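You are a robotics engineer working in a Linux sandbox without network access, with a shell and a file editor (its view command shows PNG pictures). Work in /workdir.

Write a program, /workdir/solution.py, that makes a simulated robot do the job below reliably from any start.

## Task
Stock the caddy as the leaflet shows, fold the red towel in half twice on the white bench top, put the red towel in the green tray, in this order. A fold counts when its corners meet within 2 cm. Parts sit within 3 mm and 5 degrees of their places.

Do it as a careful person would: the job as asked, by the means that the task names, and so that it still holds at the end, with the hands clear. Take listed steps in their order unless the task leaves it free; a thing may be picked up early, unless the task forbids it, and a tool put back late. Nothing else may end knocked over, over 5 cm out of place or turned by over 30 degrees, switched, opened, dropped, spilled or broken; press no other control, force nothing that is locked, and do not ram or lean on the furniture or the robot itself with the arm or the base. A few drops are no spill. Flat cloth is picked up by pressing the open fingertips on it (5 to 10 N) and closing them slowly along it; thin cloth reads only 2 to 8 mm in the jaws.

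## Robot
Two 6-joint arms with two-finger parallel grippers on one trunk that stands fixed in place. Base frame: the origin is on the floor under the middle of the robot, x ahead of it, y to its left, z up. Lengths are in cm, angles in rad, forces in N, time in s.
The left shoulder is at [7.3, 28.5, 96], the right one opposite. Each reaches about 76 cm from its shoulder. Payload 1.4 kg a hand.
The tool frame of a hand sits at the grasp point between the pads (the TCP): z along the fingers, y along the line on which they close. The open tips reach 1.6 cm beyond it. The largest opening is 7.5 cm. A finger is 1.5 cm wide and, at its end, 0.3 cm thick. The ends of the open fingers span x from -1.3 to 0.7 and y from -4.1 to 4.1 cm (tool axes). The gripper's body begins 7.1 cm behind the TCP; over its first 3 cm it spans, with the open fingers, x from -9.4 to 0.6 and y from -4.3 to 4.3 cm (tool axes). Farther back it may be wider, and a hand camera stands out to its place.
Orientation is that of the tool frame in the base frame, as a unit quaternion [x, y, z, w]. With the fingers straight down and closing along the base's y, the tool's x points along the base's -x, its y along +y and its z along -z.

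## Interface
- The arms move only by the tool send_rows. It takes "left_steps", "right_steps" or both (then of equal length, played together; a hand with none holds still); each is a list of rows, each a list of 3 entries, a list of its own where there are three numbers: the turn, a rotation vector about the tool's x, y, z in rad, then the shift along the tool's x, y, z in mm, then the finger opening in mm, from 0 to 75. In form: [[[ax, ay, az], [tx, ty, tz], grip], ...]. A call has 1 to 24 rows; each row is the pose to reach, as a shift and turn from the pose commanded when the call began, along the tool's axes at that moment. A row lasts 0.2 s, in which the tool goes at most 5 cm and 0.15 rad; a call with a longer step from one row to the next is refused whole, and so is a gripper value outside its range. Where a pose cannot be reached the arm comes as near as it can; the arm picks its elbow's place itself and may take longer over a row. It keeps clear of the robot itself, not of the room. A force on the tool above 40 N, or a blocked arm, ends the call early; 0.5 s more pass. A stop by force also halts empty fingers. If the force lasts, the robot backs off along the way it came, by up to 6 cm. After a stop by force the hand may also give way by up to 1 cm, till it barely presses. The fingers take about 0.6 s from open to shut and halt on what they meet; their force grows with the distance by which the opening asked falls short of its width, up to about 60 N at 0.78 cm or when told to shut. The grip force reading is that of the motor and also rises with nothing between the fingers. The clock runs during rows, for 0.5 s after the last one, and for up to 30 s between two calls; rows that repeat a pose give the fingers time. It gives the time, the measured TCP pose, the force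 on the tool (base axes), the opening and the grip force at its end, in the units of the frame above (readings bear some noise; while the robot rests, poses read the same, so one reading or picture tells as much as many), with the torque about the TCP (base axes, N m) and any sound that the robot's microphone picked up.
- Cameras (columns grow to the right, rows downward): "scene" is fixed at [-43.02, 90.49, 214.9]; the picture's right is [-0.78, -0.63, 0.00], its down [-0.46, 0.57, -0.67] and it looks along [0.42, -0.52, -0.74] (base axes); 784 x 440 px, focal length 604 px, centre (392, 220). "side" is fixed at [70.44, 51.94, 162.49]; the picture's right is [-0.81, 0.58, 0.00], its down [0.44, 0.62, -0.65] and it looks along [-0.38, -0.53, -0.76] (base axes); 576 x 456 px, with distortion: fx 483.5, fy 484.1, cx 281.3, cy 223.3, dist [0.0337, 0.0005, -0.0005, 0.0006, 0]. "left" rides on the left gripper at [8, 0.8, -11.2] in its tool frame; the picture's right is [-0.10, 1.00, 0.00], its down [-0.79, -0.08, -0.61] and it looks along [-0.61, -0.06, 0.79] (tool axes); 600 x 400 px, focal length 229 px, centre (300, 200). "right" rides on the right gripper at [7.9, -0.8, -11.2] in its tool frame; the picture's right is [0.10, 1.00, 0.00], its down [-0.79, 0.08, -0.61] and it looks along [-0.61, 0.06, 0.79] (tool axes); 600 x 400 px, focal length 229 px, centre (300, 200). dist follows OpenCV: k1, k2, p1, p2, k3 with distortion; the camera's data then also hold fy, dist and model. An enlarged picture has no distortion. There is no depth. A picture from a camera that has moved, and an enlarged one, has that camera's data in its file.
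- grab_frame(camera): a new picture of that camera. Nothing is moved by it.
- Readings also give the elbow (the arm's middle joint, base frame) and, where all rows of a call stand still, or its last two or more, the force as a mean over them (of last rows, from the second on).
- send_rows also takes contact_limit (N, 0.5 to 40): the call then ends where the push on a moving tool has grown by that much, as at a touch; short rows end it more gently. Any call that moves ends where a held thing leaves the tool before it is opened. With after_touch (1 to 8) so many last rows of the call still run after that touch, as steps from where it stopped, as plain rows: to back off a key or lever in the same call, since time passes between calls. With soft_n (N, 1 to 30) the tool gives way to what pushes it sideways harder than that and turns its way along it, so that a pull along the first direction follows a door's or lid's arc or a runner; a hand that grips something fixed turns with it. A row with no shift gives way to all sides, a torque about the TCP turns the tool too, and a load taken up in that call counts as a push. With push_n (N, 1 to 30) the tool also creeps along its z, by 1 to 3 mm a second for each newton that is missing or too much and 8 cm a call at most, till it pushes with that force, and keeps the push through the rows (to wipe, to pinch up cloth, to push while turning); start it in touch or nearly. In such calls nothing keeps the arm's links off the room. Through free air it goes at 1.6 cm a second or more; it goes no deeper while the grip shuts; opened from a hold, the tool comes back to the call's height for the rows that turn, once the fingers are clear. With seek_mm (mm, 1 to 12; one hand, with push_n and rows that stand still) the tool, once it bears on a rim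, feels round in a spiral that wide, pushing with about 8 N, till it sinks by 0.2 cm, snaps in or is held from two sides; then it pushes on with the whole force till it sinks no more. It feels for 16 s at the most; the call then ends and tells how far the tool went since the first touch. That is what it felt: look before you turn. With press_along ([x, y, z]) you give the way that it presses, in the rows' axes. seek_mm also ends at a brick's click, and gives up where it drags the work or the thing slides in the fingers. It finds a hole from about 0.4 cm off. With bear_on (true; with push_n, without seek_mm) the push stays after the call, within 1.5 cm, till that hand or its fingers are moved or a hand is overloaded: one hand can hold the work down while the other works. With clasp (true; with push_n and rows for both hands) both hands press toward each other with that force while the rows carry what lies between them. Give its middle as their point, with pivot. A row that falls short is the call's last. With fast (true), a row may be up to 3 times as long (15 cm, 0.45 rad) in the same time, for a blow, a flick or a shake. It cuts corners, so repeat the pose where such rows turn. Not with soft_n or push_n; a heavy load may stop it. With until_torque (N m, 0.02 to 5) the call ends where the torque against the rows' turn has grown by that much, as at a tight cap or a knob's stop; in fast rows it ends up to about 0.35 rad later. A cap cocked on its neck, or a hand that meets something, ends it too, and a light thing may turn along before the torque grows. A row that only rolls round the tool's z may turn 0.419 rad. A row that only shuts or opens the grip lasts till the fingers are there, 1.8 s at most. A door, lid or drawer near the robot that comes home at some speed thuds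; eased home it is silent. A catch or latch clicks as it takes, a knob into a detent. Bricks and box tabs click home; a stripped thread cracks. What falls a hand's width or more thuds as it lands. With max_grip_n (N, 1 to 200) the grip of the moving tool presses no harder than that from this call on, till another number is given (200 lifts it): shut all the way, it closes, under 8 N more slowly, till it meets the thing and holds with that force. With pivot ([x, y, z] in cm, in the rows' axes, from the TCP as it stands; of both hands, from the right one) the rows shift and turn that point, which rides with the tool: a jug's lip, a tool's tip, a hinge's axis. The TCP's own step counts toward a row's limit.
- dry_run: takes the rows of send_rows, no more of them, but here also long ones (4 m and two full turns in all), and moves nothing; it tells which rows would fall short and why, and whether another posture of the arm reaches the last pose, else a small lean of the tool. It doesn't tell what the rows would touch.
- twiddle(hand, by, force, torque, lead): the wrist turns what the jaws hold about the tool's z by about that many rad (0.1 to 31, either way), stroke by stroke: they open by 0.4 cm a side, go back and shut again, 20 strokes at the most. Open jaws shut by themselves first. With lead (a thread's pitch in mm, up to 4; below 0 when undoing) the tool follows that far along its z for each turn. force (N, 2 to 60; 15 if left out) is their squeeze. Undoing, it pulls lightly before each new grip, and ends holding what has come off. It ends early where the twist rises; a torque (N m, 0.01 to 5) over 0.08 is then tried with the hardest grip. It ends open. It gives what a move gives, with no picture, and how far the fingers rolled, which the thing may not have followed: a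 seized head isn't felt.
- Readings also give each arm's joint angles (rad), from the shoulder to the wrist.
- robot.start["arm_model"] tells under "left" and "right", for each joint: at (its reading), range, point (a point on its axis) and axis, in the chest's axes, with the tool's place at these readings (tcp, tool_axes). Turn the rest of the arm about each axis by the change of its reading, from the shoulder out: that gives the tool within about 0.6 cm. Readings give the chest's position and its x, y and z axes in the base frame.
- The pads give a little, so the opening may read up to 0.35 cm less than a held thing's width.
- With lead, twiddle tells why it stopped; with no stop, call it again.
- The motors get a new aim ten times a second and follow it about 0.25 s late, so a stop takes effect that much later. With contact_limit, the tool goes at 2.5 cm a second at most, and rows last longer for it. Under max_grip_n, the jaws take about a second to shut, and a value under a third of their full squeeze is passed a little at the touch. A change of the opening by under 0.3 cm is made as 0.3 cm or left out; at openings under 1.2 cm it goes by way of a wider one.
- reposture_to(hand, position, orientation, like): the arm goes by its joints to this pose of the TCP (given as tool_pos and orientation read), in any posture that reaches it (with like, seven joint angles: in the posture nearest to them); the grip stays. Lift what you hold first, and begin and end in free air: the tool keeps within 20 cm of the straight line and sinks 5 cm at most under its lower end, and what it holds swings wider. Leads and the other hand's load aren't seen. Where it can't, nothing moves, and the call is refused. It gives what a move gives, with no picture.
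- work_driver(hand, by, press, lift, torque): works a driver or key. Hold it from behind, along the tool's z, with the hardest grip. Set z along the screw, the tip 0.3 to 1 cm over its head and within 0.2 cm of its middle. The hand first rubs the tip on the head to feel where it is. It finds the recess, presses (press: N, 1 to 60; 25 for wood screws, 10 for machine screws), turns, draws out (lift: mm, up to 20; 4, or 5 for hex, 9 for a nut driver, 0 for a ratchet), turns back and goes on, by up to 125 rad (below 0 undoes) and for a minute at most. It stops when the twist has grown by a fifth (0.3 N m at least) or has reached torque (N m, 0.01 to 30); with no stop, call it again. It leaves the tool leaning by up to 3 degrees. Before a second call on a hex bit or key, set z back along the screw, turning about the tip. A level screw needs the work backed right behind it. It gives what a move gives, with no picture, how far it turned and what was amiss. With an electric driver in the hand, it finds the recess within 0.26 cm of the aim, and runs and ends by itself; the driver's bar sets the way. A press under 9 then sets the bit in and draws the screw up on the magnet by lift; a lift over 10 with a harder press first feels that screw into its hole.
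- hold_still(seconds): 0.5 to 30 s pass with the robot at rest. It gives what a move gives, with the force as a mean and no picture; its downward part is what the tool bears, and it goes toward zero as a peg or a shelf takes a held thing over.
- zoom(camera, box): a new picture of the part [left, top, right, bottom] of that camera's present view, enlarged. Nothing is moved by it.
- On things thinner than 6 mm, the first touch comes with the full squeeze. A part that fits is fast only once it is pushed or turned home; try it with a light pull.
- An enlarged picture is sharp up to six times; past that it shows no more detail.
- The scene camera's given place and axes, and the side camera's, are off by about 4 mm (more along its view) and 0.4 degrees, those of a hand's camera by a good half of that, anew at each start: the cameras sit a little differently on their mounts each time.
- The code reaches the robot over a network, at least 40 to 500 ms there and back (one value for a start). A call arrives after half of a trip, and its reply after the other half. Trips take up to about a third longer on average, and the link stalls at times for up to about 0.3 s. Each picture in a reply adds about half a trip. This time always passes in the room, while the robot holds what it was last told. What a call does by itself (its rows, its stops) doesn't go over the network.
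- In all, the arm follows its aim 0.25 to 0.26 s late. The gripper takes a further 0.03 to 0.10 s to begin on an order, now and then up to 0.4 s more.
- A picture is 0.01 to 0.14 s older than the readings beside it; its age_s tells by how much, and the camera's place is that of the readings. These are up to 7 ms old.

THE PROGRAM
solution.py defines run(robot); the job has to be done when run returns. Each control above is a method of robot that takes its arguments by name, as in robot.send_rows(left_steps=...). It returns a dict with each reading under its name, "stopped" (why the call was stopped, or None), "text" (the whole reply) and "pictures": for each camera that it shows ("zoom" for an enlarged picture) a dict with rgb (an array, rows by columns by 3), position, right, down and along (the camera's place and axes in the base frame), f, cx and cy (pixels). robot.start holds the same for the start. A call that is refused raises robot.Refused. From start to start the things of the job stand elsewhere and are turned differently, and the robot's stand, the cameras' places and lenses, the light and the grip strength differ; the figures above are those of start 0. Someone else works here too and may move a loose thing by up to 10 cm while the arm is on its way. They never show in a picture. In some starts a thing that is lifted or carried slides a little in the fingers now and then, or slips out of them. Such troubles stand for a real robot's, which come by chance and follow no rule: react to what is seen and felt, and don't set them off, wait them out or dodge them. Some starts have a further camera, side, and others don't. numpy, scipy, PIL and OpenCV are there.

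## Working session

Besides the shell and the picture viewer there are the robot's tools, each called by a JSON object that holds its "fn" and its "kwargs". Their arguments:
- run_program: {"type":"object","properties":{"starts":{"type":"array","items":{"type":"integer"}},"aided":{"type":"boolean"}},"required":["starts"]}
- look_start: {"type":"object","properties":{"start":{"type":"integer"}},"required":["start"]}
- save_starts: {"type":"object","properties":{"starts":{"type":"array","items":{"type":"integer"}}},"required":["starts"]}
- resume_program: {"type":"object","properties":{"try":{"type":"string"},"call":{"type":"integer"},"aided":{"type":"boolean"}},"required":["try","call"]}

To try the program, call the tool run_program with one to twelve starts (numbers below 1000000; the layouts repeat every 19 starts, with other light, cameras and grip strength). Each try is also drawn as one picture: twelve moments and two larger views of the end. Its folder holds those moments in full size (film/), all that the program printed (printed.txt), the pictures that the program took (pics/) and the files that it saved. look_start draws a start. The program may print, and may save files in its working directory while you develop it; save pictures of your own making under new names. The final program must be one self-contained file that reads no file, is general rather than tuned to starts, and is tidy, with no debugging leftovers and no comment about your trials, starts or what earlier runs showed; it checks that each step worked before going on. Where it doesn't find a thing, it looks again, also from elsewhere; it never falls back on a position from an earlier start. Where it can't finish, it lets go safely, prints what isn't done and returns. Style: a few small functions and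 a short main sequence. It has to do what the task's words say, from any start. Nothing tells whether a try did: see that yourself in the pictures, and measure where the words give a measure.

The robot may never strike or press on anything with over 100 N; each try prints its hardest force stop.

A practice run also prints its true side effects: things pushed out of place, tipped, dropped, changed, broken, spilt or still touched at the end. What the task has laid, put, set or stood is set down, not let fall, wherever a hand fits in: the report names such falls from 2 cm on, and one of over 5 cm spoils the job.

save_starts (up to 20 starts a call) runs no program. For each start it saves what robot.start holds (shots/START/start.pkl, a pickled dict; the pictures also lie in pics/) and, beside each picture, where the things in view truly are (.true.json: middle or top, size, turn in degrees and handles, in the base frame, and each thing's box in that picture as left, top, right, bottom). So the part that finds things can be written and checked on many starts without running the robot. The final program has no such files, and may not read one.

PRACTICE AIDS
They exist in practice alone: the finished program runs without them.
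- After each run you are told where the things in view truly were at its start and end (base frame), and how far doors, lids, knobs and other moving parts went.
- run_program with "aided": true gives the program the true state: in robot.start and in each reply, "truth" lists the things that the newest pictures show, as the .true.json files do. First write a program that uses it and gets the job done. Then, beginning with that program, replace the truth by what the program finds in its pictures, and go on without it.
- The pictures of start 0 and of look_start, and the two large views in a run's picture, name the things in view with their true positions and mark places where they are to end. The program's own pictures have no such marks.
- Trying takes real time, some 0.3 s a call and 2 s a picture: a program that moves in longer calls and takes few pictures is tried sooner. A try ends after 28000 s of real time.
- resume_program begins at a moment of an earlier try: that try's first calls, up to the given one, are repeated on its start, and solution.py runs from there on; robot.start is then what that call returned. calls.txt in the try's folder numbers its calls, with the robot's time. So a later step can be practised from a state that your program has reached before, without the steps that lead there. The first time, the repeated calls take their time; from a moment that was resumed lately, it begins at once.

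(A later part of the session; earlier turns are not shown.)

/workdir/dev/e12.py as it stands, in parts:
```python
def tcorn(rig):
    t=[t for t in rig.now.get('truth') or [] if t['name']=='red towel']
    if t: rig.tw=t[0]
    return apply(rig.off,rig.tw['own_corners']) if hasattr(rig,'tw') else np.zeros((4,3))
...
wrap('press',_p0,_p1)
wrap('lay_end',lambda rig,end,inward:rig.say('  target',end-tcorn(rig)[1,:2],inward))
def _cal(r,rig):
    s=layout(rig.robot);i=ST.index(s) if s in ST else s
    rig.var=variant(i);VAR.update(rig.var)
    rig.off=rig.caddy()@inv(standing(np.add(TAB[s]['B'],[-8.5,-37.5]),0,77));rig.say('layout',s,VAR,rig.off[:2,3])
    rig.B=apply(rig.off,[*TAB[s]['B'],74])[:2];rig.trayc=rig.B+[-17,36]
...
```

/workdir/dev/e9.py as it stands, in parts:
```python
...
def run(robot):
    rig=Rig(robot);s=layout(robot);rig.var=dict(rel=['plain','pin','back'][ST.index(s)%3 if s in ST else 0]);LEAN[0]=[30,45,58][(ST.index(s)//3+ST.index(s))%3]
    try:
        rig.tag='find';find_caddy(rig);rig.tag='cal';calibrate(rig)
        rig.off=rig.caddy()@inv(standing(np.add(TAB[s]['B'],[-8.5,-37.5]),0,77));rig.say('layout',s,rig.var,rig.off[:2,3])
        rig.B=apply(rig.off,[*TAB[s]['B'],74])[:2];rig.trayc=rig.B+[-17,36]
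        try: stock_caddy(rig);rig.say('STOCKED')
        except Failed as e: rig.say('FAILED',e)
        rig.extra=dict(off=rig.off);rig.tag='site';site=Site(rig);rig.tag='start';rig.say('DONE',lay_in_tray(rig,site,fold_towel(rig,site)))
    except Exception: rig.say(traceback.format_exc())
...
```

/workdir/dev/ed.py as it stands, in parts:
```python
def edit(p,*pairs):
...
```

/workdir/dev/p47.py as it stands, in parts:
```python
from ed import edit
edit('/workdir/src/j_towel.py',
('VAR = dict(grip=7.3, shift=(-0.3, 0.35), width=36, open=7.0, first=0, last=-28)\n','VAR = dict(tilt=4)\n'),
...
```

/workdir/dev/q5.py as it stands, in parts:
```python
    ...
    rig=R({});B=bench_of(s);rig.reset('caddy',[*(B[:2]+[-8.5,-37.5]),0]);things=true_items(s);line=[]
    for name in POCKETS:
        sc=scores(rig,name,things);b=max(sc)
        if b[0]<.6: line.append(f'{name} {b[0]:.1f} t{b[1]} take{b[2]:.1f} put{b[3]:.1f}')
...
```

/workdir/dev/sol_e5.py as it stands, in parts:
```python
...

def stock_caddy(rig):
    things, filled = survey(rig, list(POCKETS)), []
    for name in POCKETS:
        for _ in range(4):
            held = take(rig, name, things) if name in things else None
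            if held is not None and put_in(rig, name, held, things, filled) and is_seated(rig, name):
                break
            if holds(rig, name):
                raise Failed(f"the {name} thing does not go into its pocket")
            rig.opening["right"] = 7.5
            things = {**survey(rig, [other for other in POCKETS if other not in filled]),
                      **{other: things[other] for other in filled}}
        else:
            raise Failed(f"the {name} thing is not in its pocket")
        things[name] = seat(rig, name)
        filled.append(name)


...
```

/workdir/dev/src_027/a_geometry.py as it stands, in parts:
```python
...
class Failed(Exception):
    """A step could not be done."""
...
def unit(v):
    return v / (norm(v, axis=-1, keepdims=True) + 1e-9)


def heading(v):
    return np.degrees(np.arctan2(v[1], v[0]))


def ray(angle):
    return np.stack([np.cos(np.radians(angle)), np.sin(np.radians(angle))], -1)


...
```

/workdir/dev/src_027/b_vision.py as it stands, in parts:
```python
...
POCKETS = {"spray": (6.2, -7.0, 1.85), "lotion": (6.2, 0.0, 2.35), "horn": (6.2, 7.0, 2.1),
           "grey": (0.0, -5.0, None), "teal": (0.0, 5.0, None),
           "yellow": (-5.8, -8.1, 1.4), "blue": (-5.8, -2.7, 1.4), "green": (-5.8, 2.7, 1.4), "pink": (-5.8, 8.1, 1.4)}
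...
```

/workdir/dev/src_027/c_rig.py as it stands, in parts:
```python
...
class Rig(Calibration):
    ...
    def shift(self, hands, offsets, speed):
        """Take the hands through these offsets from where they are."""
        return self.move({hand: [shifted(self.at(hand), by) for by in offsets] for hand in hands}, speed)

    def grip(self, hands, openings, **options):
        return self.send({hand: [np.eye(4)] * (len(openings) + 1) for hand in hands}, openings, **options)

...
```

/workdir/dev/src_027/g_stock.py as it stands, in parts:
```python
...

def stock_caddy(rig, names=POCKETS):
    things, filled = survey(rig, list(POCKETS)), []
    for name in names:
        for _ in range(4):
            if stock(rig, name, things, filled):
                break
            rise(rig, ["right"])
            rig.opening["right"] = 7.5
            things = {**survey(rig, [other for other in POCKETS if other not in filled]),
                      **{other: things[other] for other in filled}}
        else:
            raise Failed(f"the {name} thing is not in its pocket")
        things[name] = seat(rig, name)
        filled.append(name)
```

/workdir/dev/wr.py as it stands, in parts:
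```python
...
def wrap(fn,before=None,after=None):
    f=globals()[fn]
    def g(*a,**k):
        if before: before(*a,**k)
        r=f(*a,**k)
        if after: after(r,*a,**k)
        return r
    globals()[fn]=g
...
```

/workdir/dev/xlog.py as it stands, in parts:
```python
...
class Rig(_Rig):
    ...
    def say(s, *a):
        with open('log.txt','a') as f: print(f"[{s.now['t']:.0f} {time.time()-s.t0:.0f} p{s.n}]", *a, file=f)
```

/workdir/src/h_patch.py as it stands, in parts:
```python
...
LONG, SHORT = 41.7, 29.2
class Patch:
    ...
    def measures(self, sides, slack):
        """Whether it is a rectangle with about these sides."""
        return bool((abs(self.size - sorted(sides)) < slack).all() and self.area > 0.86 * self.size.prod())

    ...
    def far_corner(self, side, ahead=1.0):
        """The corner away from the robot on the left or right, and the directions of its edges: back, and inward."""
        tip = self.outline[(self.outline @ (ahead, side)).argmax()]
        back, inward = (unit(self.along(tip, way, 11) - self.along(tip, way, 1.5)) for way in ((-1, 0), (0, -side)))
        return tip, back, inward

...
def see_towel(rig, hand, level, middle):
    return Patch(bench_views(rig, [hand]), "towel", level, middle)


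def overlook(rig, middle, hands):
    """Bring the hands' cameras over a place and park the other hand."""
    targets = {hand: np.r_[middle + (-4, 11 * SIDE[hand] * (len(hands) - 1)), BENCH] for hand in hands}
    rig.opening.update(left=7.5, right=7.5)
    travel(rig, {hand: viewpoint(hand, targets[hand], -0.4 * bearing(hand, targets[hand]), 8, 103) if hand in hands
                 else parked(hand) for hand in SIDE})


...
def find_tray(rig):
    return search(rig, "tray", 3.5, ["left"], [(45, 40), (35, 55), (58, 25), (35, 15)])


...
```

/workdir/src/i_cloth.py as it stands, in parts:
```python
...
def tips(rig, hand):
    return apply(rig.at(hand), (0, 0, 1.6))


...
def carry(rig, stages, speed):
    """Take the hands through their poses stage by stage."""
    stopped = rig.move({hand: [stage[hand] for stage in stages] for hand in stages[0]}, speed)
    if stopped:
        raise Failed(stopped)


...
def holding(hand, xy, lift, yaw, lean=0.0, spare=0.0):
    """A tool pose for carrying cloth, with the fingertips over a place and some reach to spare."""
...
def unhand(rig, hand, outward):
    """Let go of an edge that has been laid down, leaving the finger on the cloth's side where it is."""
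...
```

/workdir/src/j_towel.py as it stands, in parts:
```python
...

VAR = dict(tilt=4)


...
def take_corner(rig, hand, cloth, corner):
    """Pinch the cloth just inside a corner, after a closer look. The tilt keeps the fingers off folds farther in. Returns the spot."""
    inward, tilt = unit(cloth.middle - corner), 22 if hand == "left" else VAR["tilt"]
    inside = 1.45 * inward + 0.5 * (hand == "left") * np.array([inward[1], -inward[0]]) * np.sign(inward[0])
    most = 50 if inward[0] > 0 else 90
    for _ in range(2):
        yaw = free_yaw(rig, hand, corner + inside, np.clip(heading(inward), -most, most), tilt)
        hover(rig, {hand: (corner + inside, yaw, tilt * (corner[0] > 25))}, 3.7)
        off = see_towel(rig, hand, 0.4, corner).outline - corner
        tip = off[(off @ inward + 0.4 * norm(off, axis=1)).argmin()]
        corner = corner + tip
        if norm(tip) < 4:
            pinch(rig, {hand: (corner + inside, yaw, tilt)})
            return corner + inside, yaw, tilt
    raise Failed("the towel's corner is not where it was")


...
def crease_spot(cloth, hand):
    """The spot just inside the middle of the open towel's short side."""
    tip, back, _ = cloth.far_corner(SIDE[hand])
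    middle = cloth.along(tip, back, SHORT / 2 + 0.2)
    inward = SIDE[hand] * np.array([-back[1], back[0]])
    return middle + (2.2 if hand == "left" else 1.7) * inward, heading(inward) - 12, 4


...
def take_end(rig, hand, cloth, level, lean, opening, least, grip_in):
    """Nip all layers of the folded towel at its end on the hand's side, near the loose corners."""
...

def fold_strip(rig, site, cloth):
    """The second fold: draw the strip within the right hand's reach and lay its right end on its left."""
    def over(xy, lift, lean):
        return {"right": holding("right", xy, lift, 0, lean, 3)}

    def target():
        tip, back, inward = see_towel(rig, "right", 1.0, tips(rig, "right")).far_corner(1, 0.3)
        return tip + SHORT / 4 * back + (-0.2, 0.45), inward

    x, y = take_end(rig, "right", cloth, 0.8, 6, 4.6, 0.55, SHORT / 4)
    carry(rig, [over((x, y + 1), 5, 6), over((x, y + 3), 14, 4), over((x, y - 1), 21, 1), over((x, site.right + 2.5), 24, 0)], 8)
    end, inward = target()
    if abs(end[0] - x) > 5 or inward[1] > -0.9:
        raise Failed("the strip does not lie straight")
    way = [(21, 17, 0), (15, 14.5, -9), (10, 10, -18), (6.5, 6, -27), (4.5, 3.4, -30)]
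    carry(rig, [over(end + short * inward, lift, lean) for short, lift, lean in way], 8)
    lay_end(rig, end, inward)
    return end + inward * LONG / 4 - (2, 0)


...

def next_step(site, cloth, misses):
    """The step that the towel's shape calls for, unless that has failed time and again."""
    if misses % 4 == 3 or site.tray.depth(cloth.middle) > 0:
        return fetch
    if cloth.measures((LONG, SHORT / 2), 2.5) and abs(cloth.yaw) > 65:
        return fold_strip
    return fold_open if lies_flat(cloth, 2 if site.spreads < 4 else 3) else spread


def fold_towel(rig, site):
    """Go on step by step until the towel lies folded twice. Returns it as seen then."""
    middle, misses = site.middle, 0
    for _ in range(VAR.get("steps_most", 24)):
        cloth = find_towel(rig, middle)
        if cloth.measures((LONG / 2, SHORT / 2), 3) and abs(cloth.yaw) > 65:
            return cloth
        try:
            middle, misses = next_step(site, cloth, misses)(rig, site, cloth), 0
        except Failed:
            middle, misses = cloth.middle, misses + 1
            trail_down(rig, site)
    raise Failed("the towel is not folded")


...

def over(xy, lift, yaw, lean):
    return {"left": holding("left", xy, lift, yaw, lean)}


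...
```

View /workdir/v/a.png

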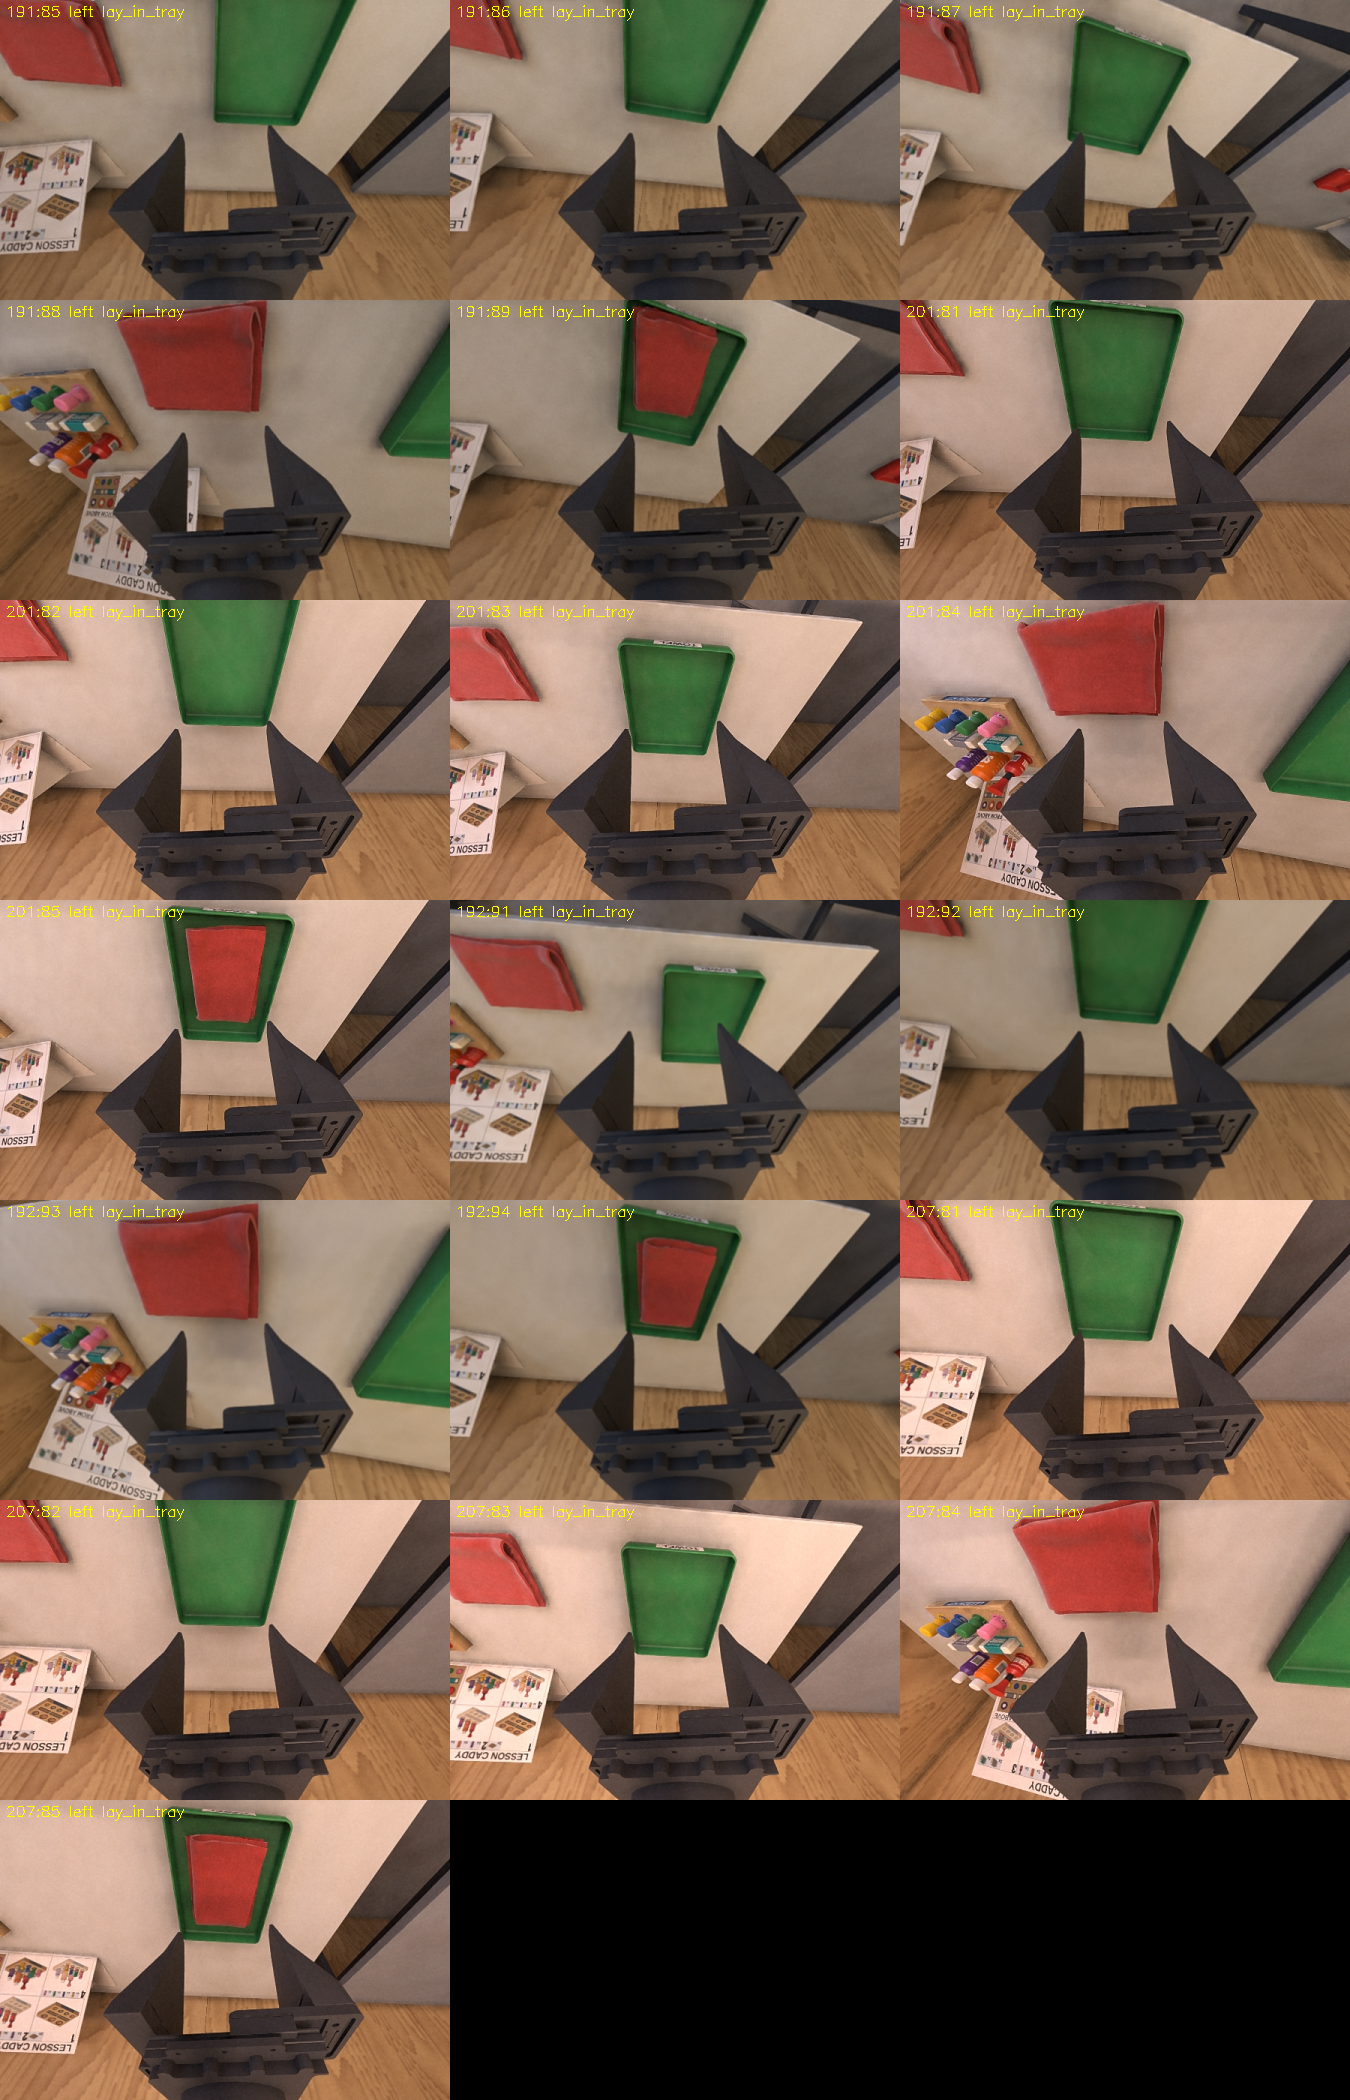

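```bash
cd /workdir/dev; rm -rf src_029; cp -r ../src src_029; cat > p48.py <<'EOF'
from ed import edit
edit('/workdir/src/j_towel.py',
('VAR = dict(tilt=4)\n','''# The layers of a fold take bends of different lengths. Pinching the first fold askew and laying the second
# a little short, by this many degrees and cm, evens that out, so that the corners meet.
SKEW, ALLOWANCE = 9, (-0.6, -0.1)
'''),
('''    inward, tilt = unit(cloth.middle - corner), 22 if hand == "left" else VAR["tilt"]
''','''    inward, tilt = unit(cloth.middle - corner), 22
'''),
('heading(inward) - 12, 4','heading(inward) - SKEW, 4'),
(("def fold_strip","def next_step"),'''def fold_strip(rig, site, cloth):
    """The second fold: draw the strip within the right hand's reach and lay its right end on its left."""
    def over(xy, lift, lean):
        return {"right": holding("right", xy, lift, 0, lean, 3)}

    x, y = take_end(rig, "right", cloth, 0.8, 6, 4.6, 0.55, SHORT / 4)
    carry(rig, [over((x, y + 1), 5, 6), over((x, y + 3), 14, 4), over((x, y - 1), 21, 1), over((x, site.right + 2.5), 24, 0)], 8)
    tip, back, inward = see_towel(rig, "right", 1.0, tips(rig, "right")).far_corner(1, 0.3)
    end = tip + SHORT / 4 * back + ALLOWANCE
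    if abs(end[0] - x) > 5 or inward[1] > -0.9:
        raise Failed("the strip does not lie straight")
    way = [(21, 17, 0), (15, 14.5, -9), (10, 10, -18), (6.5, 6, -27), (4.5, 3.4, -30)]
    carry(rig, [over(end + short * inward, lift, lean) for short, lift, lean in way], 8)
    carry(rig, [over(end + 2.6 * inward, 2.5, -30)], 4)
    unhand(rig, "right", -inward)
    return end + inward * LONG / 4 - (2, 0)


'''),
('range(VAR.get("steps_most", 24))','range(24)'),
(("def over(xy, lift, yaw, lean):",None),'''# ---------------------------------------------------------------- the tray

def in_left(xy, lift, yaw, lean):
    return {"left": holding("left", xy, lift, yaw, lean)}


def lift_packet(rig, site, cloth):
    """Lift the folded towel by the middle of its loose end, until it hangs free."""
    for least in (0.95, 0.85, 0.7):
        with suppress(Failed):
            x, y = take_end(rig, "left", cloth, 1.5, 12, 7.0, least, SHORT / 4 + 0.3)
            break
        cloth = fold_towel(rig, site)
    else:
        raise Failed("the fingers do not get hold of the folded towel")
    carry(rig, [in_left((x, y - 1), 5, 0, -10), in_left((x, y - 6), 12, 0, -5), in_left((x, y - 11), 25, 0, 0)], 8)


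def lay_packet(rig, end, yaw):
    """Lay the hanging towel down fold first, so that it reaches out from the held end in this direction."""
    along = ray(yaw)
    way = [(19.5, 24.9, 0), (19, 18.5, 0), (14, 12.6, -8), (7.1, 6.7, -20), (2.5, 3.8, -28), (0, 2.2, -28)]
    stages = [in_left(end + ahead * along, lift, yaw + 90, lean) for ahead, lift, lean in way]
    carry(rig, [in_left((tips(rig, "left")[:2] + end + 16 * along) / 2, 26, (yaw + 90) / 2, 0), stages[0]], 12)
    for part in (stages[:2], stages[2:4], stages[4:]):
        carry(rig, part, 8)
    rig.grip(["left"], [1.3, 2.2, 3.2])
    rig.shift(["left"], [(*(-1.5 * along), 4)], 6)


def lay_in_tray(rig, site, cloth):
    """Carry the folded towel by its loose end, lay it along the tray and see that it lies there."""
    tray = find_tray(rig)
    lift_packet(rig, site, cloth)
    lay_packet(rig, tray.middle - 5.8 * ray(tray.yaw) + 0.5 * ray(tray.yaw + 90), tray.yaw)
    overlook(rig, tray.middle, ["left"])
    packet = see_towel(rig, "left", 1.8, tray.middle)
    if not packet.measures((LONG / 2, SHORT / 2), 3) or norm(packet.middle - tray.middle) > 4.5:
        raise Failed("the towel does not lie folded in the tray")
'''),
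)
edit('/workdir/src/g_stock.py',("def stock_caddy(rig, names=POCKETS):","def stock_caddy(rig):"),("    for name in names:\n        for _ in range(4):","    for name in POCKETS:\n        for _ in range(4):"))
edit('/workdir/dev/e12.py',("wrap('lay_end',lambda rig,end,inward:rig.say('  target',end-tcorn(rig)[1,:2],inward))\n",""),
("rig.var=variant(i);VAR.update(rig.var)","rig.var=variant(i);globals().update(rig.var)"),("rig.say('layout',s,VAR,","rig.say('layout',s,rig.var,"))
EOF
PYTHONPATH=. python3 p48.py; cat > x5.py <<'EOF'
def variant(i): return dict(ALLOWANCE=[(-0.6,0.0),(-0.6,-0.35)][i%2])
EOF
cd /workdir; dev/build.sh dev/xlog.py dev/tab.py dev/wr.py dev/e12.py dev/x5.py; cd dev;  timeout 500 python3 mock.py "[18,2]" 2>&1 | grep -vE "^\[" | tail -12 | cut -c1-200; python3 -c "print([209+s for s in [18,2,1,5,10,9,13,16,17,7,0,15]])"; grep -n VAR ../src/*.py
```

```text
1879 solution.py
===== 18
Not done: putting the folded towel in the tray; the towel does not lie folded in the tray.
===== 2
Not done: putting the folded towel in the tray; the towel does not lie folded in the tray.
[227, 211, 210, 214, 219, 218, 222, 225, 226, 216, 209, 224]
```

```bash
cd /workdir; ls runs | tail -3; wc -l solution.py; cat dev/x5.py; cat dev/dig.sh; cat dev/build.sh
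```

```text
029_start204
029_start205
029_start207
1879 solution.py
def variant(i): return dict(ALLOWANCE=[(-0.6,0.0),(-0.6,-0.35)][i%2])
for d in /workdir/runs/$1_*; do echo -n "== ${d##*start} "; grep -E "\] (layout|F1|F2|R |END|FAIL|> )" $d/log.txt | sed -E 's/^\[[^]]*\] //; s/ w [0-9.]+ [0-9.]+ .*//; s/F1 \{.*\}/F1/; s/layout ([0-9]+) (.*)\[.*/L\1 \2/; s/; the commanded.*//' | cut -c1-120 | awk '/^> /{printf "%s ", $2; next}{print}'; done
#!/bin/bash
# build.sh [extra dev files...]
cd /workdir; cat src/[a-y]_*.py "$@" > solution.py; python3 -m py_compile solution.py && wc -l solution.py
```

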